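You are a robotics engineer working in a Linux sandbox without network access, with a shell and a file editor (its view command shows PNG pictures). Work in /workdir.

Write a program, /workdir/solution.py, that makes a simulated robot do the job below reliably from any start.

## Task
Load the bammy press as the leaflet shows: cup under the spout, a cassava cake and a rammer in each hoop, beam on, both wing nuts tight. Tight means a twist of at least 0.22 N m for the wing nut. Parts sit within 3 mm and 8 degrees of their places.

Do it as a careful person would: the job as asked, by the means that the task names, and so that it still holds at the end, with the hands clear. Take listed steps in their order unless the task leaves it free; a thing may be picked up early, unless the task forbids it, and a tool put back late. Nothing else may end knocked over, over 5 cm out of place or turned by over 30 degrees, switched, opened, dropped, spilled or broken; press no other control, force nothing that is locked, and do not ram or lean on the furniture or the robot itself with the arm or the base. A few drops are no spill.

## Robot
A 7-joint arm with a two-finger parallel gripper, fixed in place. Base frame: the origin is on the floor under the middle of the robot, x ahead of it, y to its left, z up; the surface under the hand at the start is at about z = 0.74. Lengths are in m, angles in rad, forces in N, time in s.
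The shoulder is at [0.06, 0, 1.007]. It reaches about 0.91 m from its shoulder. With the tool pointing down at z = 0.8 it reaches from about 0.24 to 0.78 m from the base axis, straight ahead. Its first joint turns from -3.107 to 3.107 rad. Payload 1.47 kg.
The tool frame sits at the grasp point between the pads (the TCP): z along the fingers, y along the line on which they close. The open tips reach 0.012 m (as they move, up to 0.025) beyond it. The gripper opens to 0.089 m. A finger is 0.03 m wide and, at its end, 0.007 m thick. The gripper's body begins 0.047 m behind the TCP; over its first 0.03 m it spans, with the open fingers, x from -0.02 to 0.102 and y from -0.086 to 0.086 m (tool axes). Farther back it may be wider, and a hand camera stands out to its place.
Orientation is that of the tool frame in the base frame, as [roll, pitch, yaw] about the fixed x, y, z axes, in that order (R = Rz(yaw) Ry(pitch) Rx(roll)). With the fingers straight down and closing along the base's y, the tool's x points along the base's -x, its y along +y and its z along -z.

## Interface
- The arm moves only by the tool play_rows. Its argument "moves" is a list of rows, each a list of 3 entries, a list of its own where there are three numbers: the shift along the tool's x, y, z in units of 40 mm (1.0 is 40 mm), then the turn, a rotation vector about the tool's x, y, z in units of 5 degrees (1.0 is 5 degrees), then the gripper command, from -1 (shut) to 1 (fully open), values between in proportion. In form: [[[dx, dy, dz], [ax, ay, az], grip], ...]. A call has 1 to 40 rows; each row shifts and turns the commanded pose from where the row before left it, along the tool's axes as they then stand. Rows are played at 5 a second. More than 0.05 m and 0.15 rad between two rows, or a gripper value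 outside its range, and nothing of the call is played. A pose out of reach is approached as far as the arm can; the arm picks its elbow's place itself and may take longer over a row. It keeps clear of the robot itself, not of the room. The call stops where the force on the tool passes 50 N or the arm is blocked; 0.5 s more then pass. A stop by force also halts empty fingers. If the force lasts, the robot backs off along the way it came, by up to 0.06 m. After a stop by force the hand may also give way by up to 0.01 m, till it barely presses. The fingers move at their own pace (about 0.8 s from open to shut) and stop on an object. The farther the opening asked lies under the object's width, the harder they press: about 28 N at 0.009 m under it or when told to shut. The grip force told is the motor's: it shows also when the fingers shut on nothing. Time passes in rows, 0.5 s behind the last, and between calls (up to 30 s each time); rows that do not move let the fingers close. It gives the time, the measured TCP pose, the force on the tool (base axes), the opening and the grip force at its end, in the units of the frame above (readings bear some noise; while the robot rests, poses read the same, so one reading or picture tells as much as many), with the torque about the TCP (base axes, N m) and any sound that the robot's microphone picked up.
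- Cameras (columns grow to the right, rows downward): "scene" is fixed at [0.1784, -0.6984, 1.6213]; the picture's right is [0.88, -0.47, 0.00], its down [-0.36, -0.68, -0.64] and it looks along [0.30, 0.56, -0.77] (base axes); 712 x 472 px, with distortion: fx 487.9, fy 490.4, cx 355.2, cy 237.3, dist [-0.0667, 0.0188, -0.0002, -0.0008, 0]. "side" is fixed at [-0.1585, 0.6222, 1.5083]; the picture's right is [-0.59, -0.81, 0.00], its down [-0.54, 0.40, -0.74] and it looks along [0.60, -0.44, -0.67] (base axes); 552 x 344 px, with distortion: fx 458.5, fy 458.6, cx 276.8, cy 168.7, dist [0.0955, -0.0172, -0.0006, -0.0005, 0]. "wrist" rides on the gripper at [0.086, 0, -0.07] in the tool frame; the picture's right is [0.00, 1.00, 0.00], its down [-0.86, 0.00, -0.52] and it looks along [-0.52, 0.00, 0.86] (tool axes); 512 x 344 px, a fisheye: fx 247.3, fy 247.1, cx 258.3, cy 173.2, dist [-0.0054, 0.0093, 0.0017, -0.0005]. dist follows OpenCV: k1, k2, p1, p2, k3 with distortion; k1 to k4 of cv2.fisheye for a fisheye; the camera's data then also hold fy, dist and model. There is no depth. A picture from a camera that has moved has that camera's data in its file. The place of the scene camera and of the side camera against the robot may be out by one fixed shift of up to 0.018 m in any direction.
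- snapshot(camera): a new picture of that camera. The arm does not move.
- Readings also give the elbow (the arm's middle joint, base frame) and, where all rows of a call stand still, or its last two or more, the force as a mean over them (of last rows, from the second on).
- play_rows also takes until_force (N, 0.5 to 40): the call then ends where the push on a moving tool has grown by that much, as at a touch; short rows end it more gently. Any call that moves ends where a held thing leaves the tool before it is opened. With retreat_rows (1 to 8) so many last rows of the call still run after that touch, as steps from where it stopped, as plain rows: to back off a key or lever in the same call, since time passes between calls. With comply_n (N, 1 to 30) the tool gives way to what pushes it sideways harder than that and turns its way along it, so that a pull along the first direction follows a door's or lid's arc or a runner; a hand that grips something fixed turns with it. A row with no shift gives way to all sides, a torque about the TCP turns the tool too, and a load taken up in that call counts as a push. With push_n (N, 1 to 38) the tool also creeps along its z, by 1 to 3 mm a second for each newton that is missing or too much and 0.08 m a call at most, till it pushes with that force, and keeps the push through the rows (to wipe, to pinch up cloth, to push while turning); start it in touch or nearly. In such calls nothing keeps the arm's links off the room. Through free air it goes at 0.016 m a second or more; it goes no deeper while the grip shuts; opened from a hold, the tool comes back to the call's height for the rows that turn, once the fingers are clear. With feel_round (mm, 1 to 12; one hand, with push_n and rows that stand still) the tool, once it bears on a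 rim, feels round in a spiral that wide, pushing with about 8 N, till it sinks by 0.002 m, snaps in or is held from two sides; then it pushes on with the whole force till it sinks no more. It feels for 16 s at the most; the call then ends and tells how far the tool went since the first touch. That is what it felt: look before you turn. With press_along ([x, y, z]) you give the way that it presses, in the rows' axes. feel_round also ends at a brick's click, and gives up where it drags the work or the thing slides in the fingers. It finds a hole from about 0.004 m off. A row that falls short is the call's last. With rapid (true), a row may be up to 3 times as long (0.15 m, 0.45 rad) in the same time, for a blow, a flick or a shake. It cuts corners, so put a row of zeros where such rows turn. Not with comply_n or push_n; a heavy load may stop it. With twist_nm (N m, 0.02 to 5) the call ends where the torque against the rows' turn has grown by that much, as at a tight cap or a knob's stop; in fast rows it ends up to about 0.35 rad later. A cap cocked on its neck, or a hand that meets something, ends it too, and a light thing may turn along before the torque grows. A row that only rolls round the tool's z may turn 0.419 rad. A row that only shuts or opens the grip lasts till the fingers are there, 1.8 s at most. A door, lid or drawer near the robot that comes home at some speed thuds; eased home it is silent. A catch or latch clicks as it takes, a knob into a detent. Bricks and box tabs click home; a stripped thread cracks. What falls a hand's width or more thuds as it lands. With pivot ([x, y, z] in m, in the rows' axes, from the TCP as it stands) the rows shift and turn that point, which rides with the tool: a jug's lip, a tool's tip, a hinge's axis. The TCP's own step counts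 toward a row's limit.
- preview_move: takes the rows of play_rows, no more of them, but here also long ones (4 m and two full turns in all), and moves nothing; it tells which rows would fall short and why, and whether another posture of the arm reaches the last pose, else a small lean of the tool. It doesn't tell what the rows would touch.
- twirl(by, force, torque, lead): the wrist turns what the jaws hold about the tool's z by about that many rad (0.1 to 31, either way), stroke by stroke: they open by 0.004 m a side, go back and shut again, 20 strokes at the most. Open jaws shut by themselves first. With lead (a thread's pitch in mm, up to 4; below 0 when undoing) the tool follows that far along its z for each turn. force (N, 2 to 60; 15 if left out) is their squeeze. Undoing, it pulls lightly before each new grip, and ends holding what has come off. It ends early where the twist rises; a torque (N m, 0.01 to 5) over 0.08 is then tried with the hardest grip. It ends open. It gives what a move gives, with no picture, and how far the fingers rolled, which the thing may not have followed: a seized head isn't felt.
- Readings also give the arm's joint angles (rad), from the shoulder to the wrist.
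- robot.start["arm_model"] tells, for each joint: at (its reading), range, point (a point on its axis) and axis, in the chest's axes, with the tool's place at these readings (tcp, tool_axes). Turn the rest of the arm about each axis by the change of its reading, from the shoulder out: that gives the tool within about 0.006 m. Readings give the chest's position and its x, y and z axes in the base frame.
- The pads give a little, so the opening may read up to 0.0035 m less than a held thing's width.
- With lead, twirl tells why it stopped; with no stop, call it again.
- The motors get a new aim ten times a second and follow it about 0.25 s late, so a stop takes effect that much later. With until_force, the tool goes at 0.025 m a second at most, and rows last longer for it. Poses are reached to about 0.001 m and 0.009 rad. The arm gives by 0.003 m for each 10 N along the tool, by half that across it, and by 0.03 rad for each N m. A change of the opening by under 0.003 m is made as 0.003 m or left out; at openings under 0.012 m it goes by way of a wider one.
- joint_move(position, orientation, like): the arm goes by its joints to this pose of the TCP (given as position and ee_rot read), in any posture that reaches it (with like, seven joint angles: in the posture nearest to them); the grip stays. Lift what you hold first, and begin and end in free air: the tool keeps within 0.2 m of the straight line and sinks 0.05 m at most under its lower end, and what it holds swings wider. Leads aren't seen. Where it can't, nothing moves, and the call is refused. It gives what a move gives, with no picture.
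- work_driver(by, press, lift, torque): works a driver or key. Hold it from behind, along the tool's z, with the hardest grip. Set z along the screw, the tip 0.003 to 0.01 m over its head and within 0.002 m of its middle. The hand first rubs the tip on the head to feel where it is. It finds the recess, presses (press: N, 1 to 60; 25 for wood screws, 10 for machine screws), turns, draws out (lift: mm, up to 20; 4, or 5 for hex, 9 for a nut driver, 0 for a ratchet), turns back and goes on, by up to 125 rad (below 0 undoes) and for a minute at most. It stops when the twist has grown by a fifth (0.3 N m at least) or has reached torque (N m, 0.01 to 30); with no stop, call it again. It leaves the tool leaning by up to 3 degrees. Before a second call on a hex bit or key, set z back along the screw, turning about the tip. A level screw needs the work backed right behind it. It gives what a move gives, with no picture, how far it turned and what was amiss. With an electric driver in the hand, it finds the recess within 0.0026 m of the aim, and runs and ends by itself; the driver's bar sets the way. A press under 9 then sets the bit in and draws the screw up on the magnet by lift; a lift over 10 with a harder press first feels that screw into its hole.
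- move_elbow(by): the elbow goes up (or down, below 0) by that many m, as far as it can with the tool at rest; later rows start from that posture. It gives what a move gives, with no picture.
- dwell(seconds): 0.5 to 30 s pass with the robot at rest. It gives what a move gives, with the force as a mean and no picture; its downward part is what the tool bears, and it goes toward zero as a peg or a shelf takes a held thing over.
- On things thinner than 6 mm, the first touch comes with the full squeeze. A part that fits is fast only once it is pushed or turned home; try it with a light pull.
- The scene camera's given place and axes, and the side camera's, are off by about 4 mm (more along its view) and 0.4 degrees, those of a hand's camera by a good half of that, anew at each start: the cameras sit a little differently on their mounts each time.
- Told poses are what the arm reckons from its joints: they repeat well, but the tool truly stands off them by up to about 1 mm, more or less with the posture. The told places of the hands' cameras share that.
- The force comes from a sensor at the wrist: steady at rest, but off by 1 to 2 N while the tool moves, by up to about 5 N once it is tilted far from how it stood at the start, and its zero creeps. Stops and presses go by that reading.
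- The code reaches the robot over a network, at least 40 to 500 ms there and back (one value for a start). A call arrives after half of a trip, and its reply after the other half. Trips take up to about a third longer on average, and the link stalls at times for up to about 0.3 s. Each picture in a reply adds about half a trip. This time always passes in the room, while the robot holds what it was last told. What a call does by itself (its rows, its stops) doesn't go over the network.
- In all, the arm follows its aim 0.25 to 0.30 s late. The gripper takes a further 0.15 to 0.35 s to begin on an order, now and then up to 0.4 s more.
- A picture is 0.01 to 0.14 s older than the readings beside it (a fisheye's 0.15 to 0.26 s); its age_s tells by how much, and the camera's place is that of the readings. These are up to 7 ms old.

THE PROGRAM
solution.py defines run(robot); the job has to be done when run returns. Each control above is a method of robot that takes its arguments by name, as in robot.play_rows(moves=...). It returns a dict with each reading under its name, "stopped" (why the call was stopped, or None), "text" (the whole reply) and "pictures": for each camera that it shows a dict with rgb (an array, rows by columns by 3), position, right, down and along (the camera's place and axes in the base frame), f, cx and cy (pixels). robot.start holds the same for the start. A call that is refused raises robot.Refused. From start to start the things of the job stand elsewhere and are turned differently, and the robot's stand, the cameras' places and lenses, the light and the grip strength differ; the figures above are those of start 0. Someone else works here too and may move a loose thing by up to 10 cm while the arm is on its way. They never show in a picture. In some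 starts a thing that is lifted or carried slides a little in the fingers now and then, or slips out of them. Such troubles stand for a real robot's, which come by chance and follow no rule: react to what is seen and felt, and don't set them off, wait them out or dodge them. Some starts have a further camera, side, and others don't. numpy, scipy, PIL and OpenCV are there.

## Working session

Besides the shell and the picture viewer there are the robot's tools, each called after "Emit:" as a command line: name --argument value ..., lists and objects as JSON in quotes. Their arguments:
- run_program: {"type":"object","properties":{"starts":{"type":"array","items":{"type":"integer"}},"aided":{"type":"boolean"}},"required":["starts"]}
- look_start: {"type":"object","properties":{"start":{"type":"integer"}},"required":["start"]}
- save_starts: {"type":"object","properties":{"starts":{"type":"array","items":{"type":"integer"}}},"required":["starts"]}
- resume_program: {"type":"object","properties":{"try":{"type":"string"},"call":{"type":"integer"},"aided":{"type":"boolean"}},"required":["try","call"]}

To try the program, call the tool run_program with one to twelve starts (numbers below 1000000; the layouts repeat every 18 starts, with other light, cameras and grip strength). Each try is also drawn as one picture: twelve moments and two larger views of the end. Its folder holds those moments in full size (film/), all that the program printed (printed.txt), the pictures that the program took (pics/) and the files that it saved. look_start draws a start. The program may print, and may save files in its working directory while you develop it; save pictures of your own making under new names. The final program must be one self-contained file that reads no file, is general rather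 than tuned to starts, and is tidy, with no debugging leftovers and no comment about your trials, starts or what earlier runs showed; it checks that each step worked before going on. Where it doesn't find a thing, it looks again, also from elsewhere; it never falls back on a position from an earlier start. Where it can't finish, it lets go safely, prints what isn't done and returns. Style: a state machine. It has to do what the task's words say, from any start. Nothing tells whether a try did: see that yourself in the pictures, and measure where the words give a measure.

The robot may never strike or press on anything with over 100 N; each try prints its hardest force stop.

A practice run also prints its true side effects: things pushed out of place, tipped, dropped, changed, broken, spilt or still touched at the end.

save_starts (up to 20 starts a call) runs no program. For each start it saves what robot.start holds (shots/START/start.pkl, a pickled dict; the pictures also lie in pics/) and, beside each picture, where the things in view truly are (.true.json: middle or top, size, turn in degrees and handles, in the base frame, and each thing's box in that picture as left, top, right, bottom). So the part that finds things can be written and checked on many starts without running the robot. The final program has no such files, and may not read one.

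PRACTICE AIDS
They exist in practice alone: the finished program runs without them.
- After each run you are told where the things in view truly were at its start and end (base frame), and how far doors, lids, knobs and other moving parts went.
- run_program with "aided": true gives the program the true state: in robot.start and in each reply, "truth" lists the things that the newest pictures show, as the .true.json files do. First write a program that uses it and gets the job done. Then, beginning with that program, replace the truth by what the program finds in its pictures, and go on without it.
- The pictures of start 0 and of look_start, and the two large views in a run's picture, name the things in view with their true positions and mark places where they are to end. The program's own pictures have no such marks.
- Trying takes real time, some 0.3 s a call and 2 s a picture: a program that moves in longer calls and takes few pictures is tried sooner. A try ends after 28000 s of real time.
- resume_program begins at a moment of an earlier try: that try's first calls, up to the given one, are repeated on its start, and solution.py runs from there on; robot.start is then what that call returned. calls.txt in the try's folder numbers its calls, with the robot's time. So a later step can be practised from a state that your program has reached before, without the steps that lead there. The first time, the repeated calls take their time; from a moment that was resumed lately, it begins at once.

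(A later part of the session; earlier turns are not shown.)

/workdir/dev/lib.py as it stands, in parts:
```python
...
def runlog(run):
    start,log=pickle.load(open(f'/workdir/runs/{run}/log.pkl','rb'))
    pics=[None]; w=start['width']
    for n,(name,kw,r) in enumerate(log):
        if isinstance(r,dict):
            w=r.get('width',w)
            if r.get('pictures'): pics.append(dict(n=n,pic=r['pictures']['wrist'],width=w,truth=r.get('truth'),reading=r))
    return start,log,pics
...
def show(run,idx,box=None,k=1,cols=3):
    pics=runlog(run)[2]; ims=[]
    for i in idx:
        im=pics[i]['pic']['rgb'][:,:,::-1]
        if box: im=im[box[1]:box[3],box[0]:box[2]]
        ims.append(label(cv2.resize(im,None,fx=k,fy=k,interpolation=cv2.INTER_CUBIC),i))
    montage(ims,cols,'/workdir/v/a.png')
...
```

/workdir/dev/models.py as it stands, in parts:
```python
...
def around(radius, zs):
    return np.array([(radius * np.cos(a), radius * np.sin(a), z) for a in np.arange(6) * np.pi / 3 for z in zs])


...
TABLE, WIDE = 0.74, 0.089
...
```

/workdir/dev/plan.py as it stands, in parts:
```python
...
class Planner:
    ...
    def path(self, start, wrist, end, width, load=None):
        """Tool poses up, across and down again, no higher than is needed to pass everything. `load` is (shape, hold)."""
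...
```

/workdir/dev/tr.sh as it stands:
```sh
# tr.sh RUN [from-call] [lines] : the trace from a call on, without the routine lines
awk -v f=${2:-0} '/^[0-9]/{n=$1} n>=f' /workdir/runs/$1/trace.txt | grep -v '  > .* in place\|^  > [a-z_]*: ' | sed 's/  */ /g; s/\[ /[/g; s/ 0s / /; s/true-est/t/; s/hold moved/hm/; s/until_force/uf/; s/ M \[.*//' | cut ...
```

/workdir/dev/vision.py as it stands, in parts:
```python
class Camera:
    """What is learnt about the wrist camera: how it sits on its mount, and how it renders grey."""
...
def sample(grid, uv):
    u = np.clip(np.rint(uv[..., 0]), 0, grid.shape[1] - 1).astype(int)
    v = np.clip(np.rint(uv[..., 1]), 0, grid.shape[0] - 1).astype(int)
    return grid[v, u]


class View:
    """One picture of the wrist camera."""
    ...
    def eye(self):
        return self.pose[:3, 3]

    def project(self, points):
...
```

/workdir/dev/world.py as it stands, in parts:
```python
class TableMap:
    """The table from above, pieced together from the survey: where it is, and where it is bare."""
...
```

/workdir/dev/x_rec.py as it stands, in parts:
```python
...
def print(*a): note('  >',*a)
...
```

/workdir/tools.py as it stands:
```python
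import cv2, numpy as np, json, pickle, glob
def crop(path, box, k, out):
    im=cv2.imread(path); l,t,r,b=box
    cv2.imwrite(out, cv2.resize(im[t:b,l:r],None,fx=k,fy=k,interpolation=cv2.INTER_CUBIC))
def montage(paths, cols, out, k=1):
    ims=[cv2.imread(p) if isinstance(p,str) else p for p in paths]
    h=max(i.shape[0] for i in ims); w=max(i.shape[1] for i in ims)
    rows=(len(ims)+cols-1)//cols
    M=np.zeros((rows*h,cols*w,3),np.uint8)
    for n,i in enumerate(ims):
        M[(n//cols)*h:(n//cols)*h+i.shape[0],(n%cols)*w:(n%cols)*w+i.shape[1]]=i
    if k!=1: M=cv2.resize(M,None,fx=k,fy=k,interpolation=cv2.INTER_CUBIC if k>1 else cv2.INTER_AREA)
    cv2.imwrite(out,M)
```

View /workdir/v/a.png

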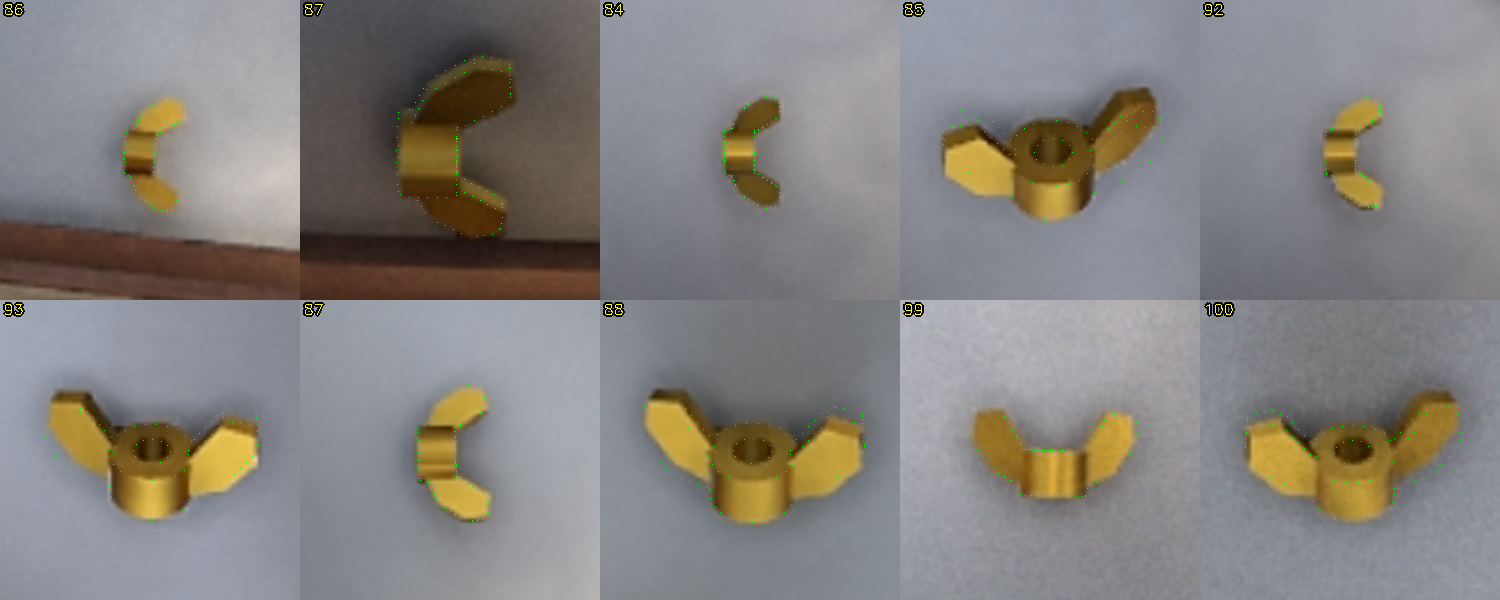

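```bash
cd /workdir; sh dev/tr.sh 019_start8 470 22 | grep -v 'locate\|approach'; sh dev/tr.sh 019_start10 415 22| grep -v 'locate\|approach'; sh dev/tr.sh 019_start11 80 12; cd dev; cat > x_l.py <<'E'
from lib import *
run,a,b,what=sys.argv[1],int(sys.argv[2]),int(sys.argv[3]),sys.argv[4]
start,log,pics=runlog(run)
for n in range(a,b):
    name,kw,r=log[n]
    if isinstance(r,str): print(n,r); continue
    if 'position' not in r: continue
    c=sorted([t for t in r.get('truth') or [] if what in t['name']],key=lambda t:np.linalg.norm(np.array(t['centre'])-r['position']))[:1]
    print(n,name[:5],len(kw.get('moves',[])),*r['position'],'q7',r['joint angles'][6],'w',r['width'],'F',*r['wrist_force'],'Mz',r['torque'][2],(r.get('stopped') or '')[8:34],*[(*t['centre'],int(t['yaw']),t['tilt']) for t in c])
E
```

```text
 p98 hm [0.3 0.3 -0.1] mm [-0. -0. 0.] deg e0.47 90 sc 0.30 | t [-1.3 0.9 -0.3] tilt 90
473 p98 take->SET_ASIDE w 0.0461 f 23.5
480 p98 set_aside->LOCATE 
 p101 hm [0.7 0.4 -0. ] mm [0. 1. -0.] deg e0.80 1 sc 0.28 | t [-0.9 -0.2 -0.4] tilt 0
492 p101 take->BRING w 0.0461 f 23.7
 p102 hm [0. 0.1 -0.1] mm [0. -0. -0.] deg e0.69 0 sc 0.23 | t [0.1 -0.1 -0.9] tilt 1
 stop {'uf': 3} short by 2.6 F [0.9, 0.1, 0.3]
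500 p102 insert->START_THREAD 
 stop {'uf': 7} short by -6.0 F [-0.9, -0.9, -2.0]
504 p102 start_thread->TIGHTEN 
 stop {'twist_nm': 0.13} short by -0.4 F [0.2, -0.4, -0.4]
 stop {'twist_nm': 0.13} short by 0.2 F [0.3, -0.6, -0.4]
 > wing nut turned to 0.38 N m
508 p102 tighten->VERIFY 
564 p103 verify->CHOOSE wing nut [367.3 473.4 900.8] tilt 0 sc 0.42 | t [-0.4 0.2 3.8] tilt 0 off goal [-0.2 0.3 0. ]
 p106 hm [0.5 0.2 -0.6] mm [-0. -0. -0.] deg e0.62 90 sc 0.41 | t [0.3 1.2 -1.2] tilt 90
575 p106 take->SET_ASIDE w 0.0461 f 23.9
 p87 hm [0. 0. -1.] mm [-0. -0. 0.] deg e0.29 0 sc 0.28 | t [-0.2 -0.4 -1. ] tilt 0
419 p87 take->BRING w 0.0236 f 28.0
 p88 hm [0. 0. 0.] mm [0. 0. -0.] deg e0.32 0 sc 0.30 | t [-0. 0.3 -1.2] tilt 0
 stop {'uf': 2.5} short by 3.9 F [0.0, 0.6, -0.3]
427 p88 insert->VERIFY 
434 p89 verify->CHOOSE rammer [334.8 -434.7 849.4] tilt 0 sc 0.60 | t [0.5 0.9 0.2] tilt 0 off goal [-0.4 0.6 0. ]
 p92 hm [-0.2 0.2 -1.1] mm [0. 0. 0.] deg e0.77 0 sc 0.77 | t [0.4 0.2 -0.7] tilt 0
446 p92 take->BRING w 0.03 f 28.1
 p93 hm [0.4 0.1 0.7] mm [0. 0.5 0. ] deg e0.68 1 sc 0.52 | t [0.2 1. -0.5] tilt 0
 stop {'uf': 8} short by 6.3 F [-0.4, 1.0, -0.2]
454 p93 insert->VERIFY 
461 p94 verify->CHOOSE beam [384.8 -385.2 878.5] tilt 0 sc 0.62 | t [0.6 0.3 2.2] tilt 1 off goal [-0.3 -0.4 0. ]
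 p97 hm [1. 0.3 0.3] mm [-0. -0. 0.] deg e0.62 90 sc 0.37 | t [0. -0.3 0.9] tilt 90
472 p97 take->SET_ASIDE w 0.046 f 27.7
479 p97 set_aside->LOCATE 1s 
82 p24 locate->APPROACH drain board [344.9 140.3 749. ] tilt 0 sc 0.51 | t [-0.2 -0.4 -0.6] tilt 0
86 p25 approach->TAKE drain board [345. 140.2 749. ] tilt 0 sc 0.71 | t [-0.3 -0.3 -0.6] tilt 0 style (0, 1) cost 0.3 direct True
 p26 hm [-0. 0.2 0.4] mm [0. -0.1 0. ] deg e0.75 0 sc 0.75 | t [-0. 0.1 0.5] tilt 0
89 p26 take->BRING w 0.058 f 27.6
 p27 hm [0. 0. -0.] mm [0. 0. 0.] deg e0.77 0 sc 0.76 | t [0.3 0.3 -0.2] tilt 0
 stop {'uf': 8} short by 69.1 F [0.3, 0.1, 1.3]
98 p27 insert !! stopped in row 5: the force on the tool passed its limit at 50 N (the readings are from after the stop); the commanded pose is now th
104 p27 recover->SET_ASIDE 
105 p27 set_aside !! stopped in row 4: the held thing left the tool; the commanded pose is now the measured one
106 p27 recover->SEARCH 
109 p30 search->SURVEY 1s drain board [561.2 -43.4 938.3] tilt 1 sc 0.00 | t [-15.5 -5.3 -68.1] tilt 7
120 p41 survey->TAKE_STOCK 
```

```bash
cd /workdir/dev; python3 x_l.py 019_start11 99 107 board; echo; python3 x_l.py 019_start10 456 461 beam; echo; python3 x_l.py 019_start8 528 564 nut | awk 'NR>8'
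```

```text
100 play_ 2 0.5458 -0.0148 0.9261 q7 1.529 w 0.058 F 0.2 0.2 -2.0 Mz 0.01  (0.531, -0.05, 0.914, -90, 0)
101 play_ 9 0.5457 -0.0149 0.9136 q7 1.527 w 0.058 F 0.2 0.4 -1.9 Mz 0.02  (0.531, -0.05, 0.901, -90, 0)
102 play_ 39 0.5462 -0.0146 0.887 q7 1.508 w 0.058 F 0.3 0.1 1.3 Mz -0.15 in row 13: the force on th (0.532, -0.05, 0.872, -90, 5)
103 play_ 5 0.546 -0.0148 0.8945 q7 1.532 w 0.058 F 4.9 0.1 -3.5 Mz 0.0 in row 5: the force on the (0.531, -0.05, 0.872, -90, 5)
104 dwell 0 0.5461 -0.0148 0.8945 q7 1.531 w 0.058 F 0.5 0.1 -0.5 Mz 0.05  (0.531, -0.05, 0.872, -90, 5)
105 play_ 15 0.5609 -0.0095 0.9506 q7 1.557 w 0.0064 F 0.2 0.6 -0.7 Mz 0.01 in row 4: the held thing l (0.531, -0.05, 0.871, -90, 7)
106 dwell 0 0.5613 -0.0093 0.9509 q7 1.557 w 0.0 F -0.3 -0.3 -0.2 Mz 0.01  (0.531, -0.05, 0.871, -90, 7)

456 play_ 2 0.4132 -0.3572 0.9288 q7 -1.513 w 0.03 F 0.2 0.8 -1.5 Mz 0.01  (0.385, -0.385, 0.913, 45, 1)
457 play_ 9 0.4131 -0.3572 0.9159 q7 -1.506 w 0.03 F 0.0 0.7 -1.5 Mz 0.01  (0.385, -0.385, 0.9, 45, 0)
458 play_ 11 0.413 -0.3583 0.8974 q7 -1.489 w 0.03 F -0.4 1.0 -0.2 Mz 0.02 in row 11: the force on th (0.385, -0.386, 0.881, 45, 1)
459 play_ 1 0.413 -0.3583 0.8974 q7 -1.489 w 0.0384 F 0.0 0.8 -0.3 Mz 0.01  (0.385, -0.386, 0.881, 45, 1)
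460 play_ 3 0.4126 -0.3574 0.9278 q7 -1.51 w 0.0384 F -0.1 0.6 -0.5 Mz 0.0  (0.385, -0.386, 0.881, 45, 1)

536 play_ 1 0.3681 0.4728 0.9314 q7 -0.377 w 0.0043 F 0.6 -0.5 -0.7 Mz 0.05  (0.368, 0.474, 0.905, 84, 0)
537 play_ 1 0.368 0.4728 0.9314 q7 -0.337 w 0.0043 F 1.0 -1.0 -0.5 Mz 0.06  (0.368, 0.474, 0.905, 82, 0)
538 play_ 1 0.3679 0.4728 0.9314 q7 -0.293 w 0.0043 F 1.3 -0.9 -0.5 Mz 0.05  (0.368, 0.474, 0.905, 79, 0)
539 play_ 1 0.3681 0.4728 0.9314 q7 -0.267 w 0.0043 F 0.9 -0.9 -0.1 Mz 0.08  (0.368, 0.474, 0.905, 77, 0)
540 play_ 1 0.368 0.4728 0.9314 q7 -0.22 w 0.0043 F 0.6 -1.0 0.0 Mz 0.06  (0.368, 0.474, 0.905, 75, 0)
541 play_ 1 0.3679 0.4728 0.9314 q7 -0.183 w 0.0043 F 0.8 -0.6 -0.7 Mz 0.1  (0.368, 0.474, 0.905, 73, 0)
542 play_ 1 0.3679 0.4728 0.9313 q7 -0.143 w 0.0043 F 0.5 -0.5 -0.4 Mz 0.05  (0.368, 0.474, 0.905, 70, 0)
543 play_ 1 0.3678 0.4728 0.9313 q7 -0.108 w 0.0043 F 0.5 -0.7 -0.2 Mz 0.04  (0.368, 0.474, 0.905, 68, 0)
544 play_ 1 0.3678 0.4728 0.9313 q7 -0.07 w 0.0043 F 0.7 -0.8 -0.4 Mz 0.05  (0.368, 0.474, 0.905, 66, 0)
545 play_ 1 0.3678 0.4729 0.9313 q7 -0.028 w 0.0043 F -0.7 -2.5 -0.3 Mz 0.07  (0.368, 0.474, 0.905, 63, 0)
546 play_ 1 0.3678 0.4729 0.9313 q7 0.003 w 0.0043 F 0.6 -0.9 -0.6 Mz 0.08  (0.368, 0.474, 0.905, 61, 0)
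547 play_ 1 0.3678 0.4729 0.9313 q7 0.047 w 0.0043 F -1.9 -2.0 0.2 Mz 0.12  (0.368, 0.474, 0.905, 59, 0)
548 play_ 1 0.3677 0.473 0.9313 q7 0.084 w 0.0043 F -1.8 -0.9 -0.5 Mz 0.17  (0.368, 0.474, 0.905, 57, 0)
549 play_ 1 0.3684 0.4727 0.9314 q7 0.082 w 0.0562 F 0.7 -0.3 -0.4 Mz -0.01  (0.368, 0.474, 0.905, 57, 0)
550 play_ 1 0.3684 0.4727 0.9314 q7 0.082 w 0.0562 F 0.8 -0.4 -0.5 Mz -0.02  (0.368, 0.474, 0.905, 57, 0)
551 play_ 1 0.3685 0.4737 0.9318 q7 0.089 w 0.0562 F 0.7 -0.6 -0.5 Mz 0.0  (0.368, 0.474, 0.905, 57, 0)
552 dwell 0 0.3684 0.4736 0.9317 q7 0.089 w 0.0562 F 0.8 -0.6 -0.4 Mz 0.0  (0.368, 0.474, 0.905, 57, 0)
553 play_ 1 0.3684 0.4737 0.9317 q7 0.087 w 0.0043 F 0.7 -0.1 -0.5 Mz 0.04  (0.368, 0.474, 0.905, 57, 0)
554 play_ 6 0.3684 0.4737 0.9317 q7 0.155 w 0.0043 F 0.3 -0.6 -0.4 Mz -0.19 in row 3: the torque grew  (0.368, 0.474, 0.905, 52, 0)
555 play_ 1 0.3684 0.4737 0.9317 q7 0.182 w 0.0043 F 1.4 -0.8 -0.4 Mz 0.22  (0.368, 0.474, 0.905, 51, 0)
556 play_ 1 0.3684 0.4737 0.9317 q7 0.222 w 0.0043 F 1.2 -0.8 -0.6 Mz 0.24  (0.368, 0.474, 0.905, 49, 0)
557 play_ 1 0.3684 0.4737 0.9317 q7 0.255 w 0.0043 F 1.0 -0.9 -0.7 Mz 0.27  (0.368, 0.474, 0.905, 47, 0)
558 play_ 1 0.3684 0.4737 0.9317 q7 0.291 w 0.0047 F 0.9 -0.7 -0.6 Mz 0.3  (0.368, 0.474, 0.905, 45, 0)
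559 play_ 1 0.3684 0.4737 0.9317 q7 0.328 w 0.0047 F 1.1 -0.3 -0.3 Mz 0.32  (0.368, 0.474, 0.905, 43, 0)
560 play_ 1 0.3684 0.4737 0.9317 q7 0.37 w 0.0047 F 1.4 -0.5 -0.3 Mz 0.38  (0.368, 0.474, 0.905, 40, 0)
561 play_ 1 0.3684 0.4737 0.9317 q7 0.403 w 0.0047 F 1.5 -0.9 -0.4 Mz 0.38  (0.368, 0.474, 0.905, 38, 0)
562 play_ 1 0.3684 0.4737 0.9317 q7 0.415 w 0.0565 F 1.1 -0.6 -0.5 Mz -0.01  (0.368, 0.474, 0.905, 38, 0)
563 play_ 4 0.3683 0.4737 0.9713 q7 0.408 w 0.0565 F 0.6 -0.8 -0.3 Mz -0.02  (0.368, 0.474, 0.905, 38, 0)
```

```bash
cd /workdir/dev; python3 - <<'E'
from lib import *
import glob
# beam and board heights and insertion data over all runs
for run in sorted(glob.glob('/workdir/runs/019*'))+['/workdir/runs/017_start1','/workdir/runs/017_start2','/workdir/runs/017_start3']:
    start,log,pics=runlog(os.path.basename(run)); out=[]
    for n,(name,kw,r) in enumerate(log):
        if isinstance(r,dict) and kw.get('until_force')==8 and len(kw['moves'])!=9:
            p=log[n-1][2]
            c=min([t for t in r['truth'] if 'beam' in t['name'] or 'board' in t['name']],key=lambda t:abs(t['centre'][2]-r['position'][2])+np.linalg.norm(np.array(t['centre'])-r['position']))
            out.append('%s z%.3f tilt%d ft%s F%s Mz%.2f'%(c['name'][-4:],c['centre'][2],c['tilt'],c['foot_top_z'],r['wrist_force'][:2],r['torque'][2]))
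    print(run[-7:],' | '.join(out))
E
python3 x_l.py 019_start8 508 536 nut | awk '$3>5' | cut -c1-130; python3 -c "
from lib import *
show('019_start8',[95,103,len(runlog('019_start8')[2])-1],(106,20,406,280),1.7,3)"
```

```text
_start0 oard z0.808 tilt0 ft[0.798, 0.817] F[-0.7, 0.2] Mz0.07
start10 oard z0.808 tilt0 ft[0.798, 0.817] F[-0.8, 0.7] Mz-0.10 | beam z0.881 tilt1 ft[0.869, 0.894] F[-0.4, 1.0] Mz0.02
start11 oard z0.872 tilt5 ft[0.85, 0.894] F[0.3, 0.1] Mz-0.15
start12 oard z0.808 tilt0 ft[0.798, 0.817] F[-0.4, 0.4] Mz-0.07
start13 oard z0.808 tilt0 ft[0.798, 0.817] F[-0.8, -0.5] Mz0.07 | beam z0.879 tilt0 ft[0.869, 0.889] F[-0.1, 0.2] Mz-0.01
start14 oard z0.808 tilt0 ft[0.798, 0.817] F[-1.2, 0.2] Mz0.08 | beam z0.879 tilt0 ft[0.869, 0.889] F[-1.1, 0.1] Mz0.11
_start4 oard z0.872 tilt5 ft[0.849, 0.894] F[0.7, -0.1] Mz0.20 | oard z0.808 tilt0 ft[0.798, 0.817] F[-0.1, -0.1] Mz-0.06 | beam z0.879 tilt0 ft[0.869, 0.889] F[0.4, 0.9] Mz-0.05
_start5 oard z0.808 tilt0 ft[0.798, 0.817] F[-0.8, -0.3] Mz0.12 | beam z0.882 tilt1 ft[0.869, 0.894] F[0.1, 0.2] Mz0.00
_start6 oard z0.808 tilt0 ft[0.798, 0.817] F[-0.5, -0.1] Mz0.04 | beam z0.881 tilt1 ft[0.869, 0.893] F[0.0, 0.0] Mz0.00
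_start7 oard z0.808 tilt0 ft[0.798, 0.817] F[-0.4, 0.3] Mz-0.07 | beam z0.881 tilt1 ft[0.869, 0.894] F[-0.4, 0.0] Mz0.06
_start8 oard z0.808 tilt0 ft[0.798, 0.817] F[-0.5, -0.8] Mz0.12 | beam z0.881 tilt1 ft[0.869, 0.894] F[0.5, -0.8] Mz0.00
_start9 oard z0.808 tilt0 ft[0.798, 0.817] F[-0.6, 0.4] Mz0.00
_start1 oard z0.808 tilt0 ft[0.798, 0.817] F[-1.1, -0.2] Mz-0.13
_start2 oard z0.808 tilt0 ft[0.798, 0.817] F[0.4, 0.5] Mz0.05
_start3 oard z0.808 tilt0 ft[0.798, 0.817] F[-0.1, 0.2] Mz0.06
508 play_ 12 0.3695 0.4741 0.9281 q7 -2.117 w 0.0576 F 1.3 -0.8 -0.3 Mz -0.01  (0.368, 0.474, 0.907, 8, 0)
512 play_ 14 0.368 0.474 0.9346 q7 -0.295 w 0.0043 F 1.1 -0.6 2.3 Mz 0.02  (0.368, 0.474, 0.907, -101, 0)
513 play_ 14 0.3681 0.474 0.9342 q7 1.534 w 0.0043 F 0.9 -0.8 2.8 Mz 0.02  (0.368, 0.474, 0.906, 151, 0)
515 play_ 8 0.3683 0.4736 0.9336 q7 -1.494 w 0.0565 F 1.3 -0.1 -0.2 Mz -0.02  (0.368, 0.474, 0.906, 151, 0)
519 play_ 12 0.3679 0.4736 0.9337 q7 0.012 w 0.0043 F 0.7 -0.8 2.3 Mz 0.0  (0.368, 0.474, 0.906, 61, 0)
520 play_ 12 0.3676 0.4739 0.9332 q7 1.527 w 0.0043 F 0.9 2.4 1.6 Mz 0.02  (0.368, 0.474, 0.906, -29, 0)
522 play_ 8 0.3687 0.4739 0.9325 q7 -1.51 w 0.0562 F 0.9 -0.7 -0.4 Mz -0.01  (0.368, 0.474, 0.906, -29, 0)
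526 play_ 12 0.3677 0.4731 0.9331 q7 0.014 w 0.0043 F 0.7 -0.8 2.4 Mz 0.02  (0.368, 0.474, 0.905, -119, 0)
527 play_ 12 0.3672 0.4743 0.9327 q7 1.539 w 0.0043 F -1.4 0.2 2.4 Mz 0.02  (0.368, 0.474, 0.905, 150, 0)
529 play_ 8 0.3677 0.4734 0.9323 q7 -1.475 w 0.0562 F 1.0 -0.6 -0.3 Mz -0.02  (0.368, 0.474, 0.905, 151, 0)
533 play_ 12 0.3682 0.4728 0.9314 q7 -0.487 w 0.0043 F 0.2 -0.4 -0.4 Mz -0.09 in row 9: the torque grew  (0.368, 0.474, 0.905, 90,
```

View /workdir/v/a.png

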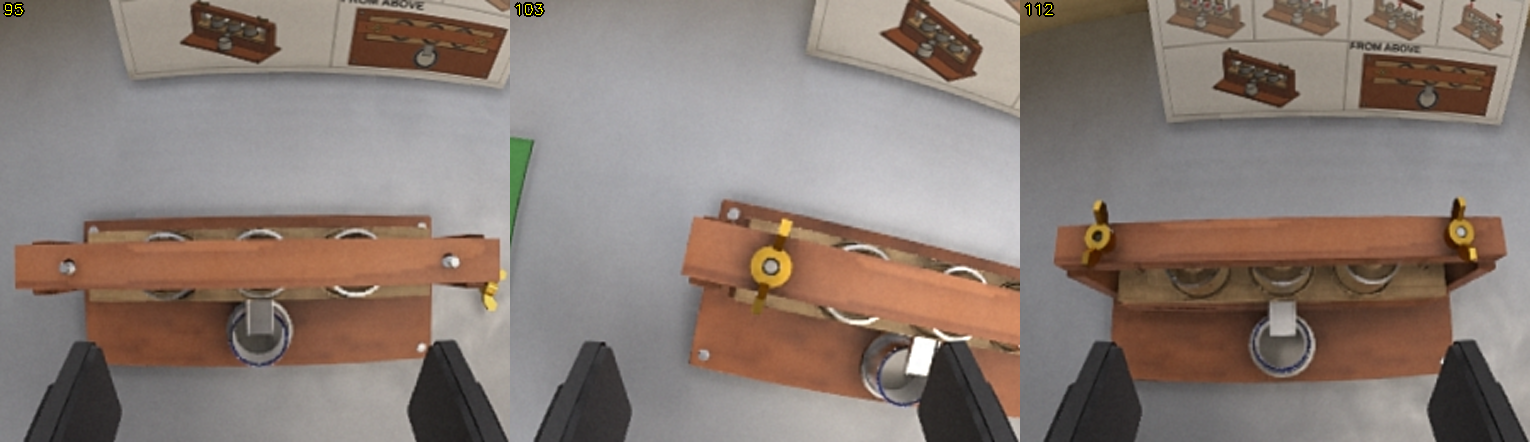

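```bash
cd /workdir/dev; cat > x_t.py <<'E'
from lib import *
import glob,re
ims=[]
for run in sorted(glob.glob('/workdir/runs/019*')):
    name=os.path.basename(run); start,log,pics=runlog(name); cam=Camera()
    cam.grey=TableMap([View(p['pic'],p['width'],cam) for p in pics[1:12]],TABLE).grey
    tr=open(run+'/trace.txt').read(); out={0:[],1:[]}
    for m in re.finditer(r'p(\d+) verify->',tr):
        p=pics[int(m.group(1))]; T=p['truth']; v=View(p['pic'],p['width'],cam)
        hs=[t for t in T if 'hoop' in t['name'] and abs(t['centre'][2]-0.83)<0.002]
        if not hs: continue
        h=np.array(min(hs,key=lambda t:np.linalg.norm(t['centre'][:2]-v.eye[:2]))['centre'])
        if np.linalg.norm(h[:2]-v.eye[:2])>0.02 or any('rammer' in t['name'] and np.linalg.norm(h-t['centre'])<0.03 for t in T) or any('beam' in t['name'] and t['centre'][2]>0.85 for t in T): continue
        c=int(any('cake' in t['name'] and np.linalg.norm(h-t['centre'])<0.012 for t in T))
        col=np.median(sample(v.colours,v.project(h+np.vstack([around(0.012,[0]),around(0.005,[0])]))),0)-cam.grey
        out[c].append(col)
    print(name[-7:],'empty',*[np.round(c,2) for c in out[0][:2]],'cake',*[np.round(c,2) for c in out[1][:3]])
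E
python3 x_t.py
```

```text
_start0 empty [ 0.14  0.19 -0.68] [ 0.12  0.18 -0.72] cake [0.05 0.15 0.13] [ 0.04  0.14 -0.02]
start10 empty [ 0.18  0.21 -0.91] [ 0.16  0.18 -1.02] cake [ 0.06  0.16 -0.06] [ 0.05  0.15 -0.14] [ 0.06  0.17 -0.1 ]
start11 empty cake
start12 empty [ 0.17  0.19 -0.89] [ 0.16  0.2  -0.92] cake
start13 empty [ 0.15  0.2  -0.69] [ 0.16  0.2  -0.75] cake [ 0.06  0.17 -0.06] [0.06 0.17 0.02] [ 0.06  0.18 -0.03]
start14 empty [ 0.17  0.19 -1.11] [ 0.16  0.18 -1.12] cake [ 0.06  0.17 -0.23] [ 0.06  0.16 -0.23] [ 0.07  0.17 -0.3 ]
_start4 empty [ 0.16  0.17 -1.22] [ 0.15  0.17 -1.28] cake [ 0.06  0.16 -0.33] [ 0.06  0.16 -0.15] [ 0.07  0.18 -0.26]
_start5 empty [ 0.17  0.22 -0.94] [ 0.16  0.21 -1.05] cake [ 0.05  0.15 -0.02] [ 0.04  0.15 -0.04] [ 0.06  0.17 -0.09]
_start6 empty [ 0.17  0.2  -1.09] [ 0.17  0.2  -1.27] cake [ 0.06  0.18 -0.07] [ 0.07  0.17 -0.24] [ 0.07  0.18 -0.25]
_start7 empty [ 0.17  0.21 -0.92] [ 0.16  0.2  -0.98] cake [ 0.07  0.17 -0.22] [ 0.05  0.16 -0.07] [ 0.07  0.18 -0.28]
_start8 empty [ 0.15  0.19 -1.13] [ 0.14  0.18 -1.07] cake [ 0.06  0.17 -0.01] [ 0.05  0.16 -0.09] [ 0.06  0.18 -0.17]
_start9 empty [ 0.18  0.22 -1.09] [ 0.16  0.2  -1.07] cake [ 0.06  0.16 -0.07]
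```

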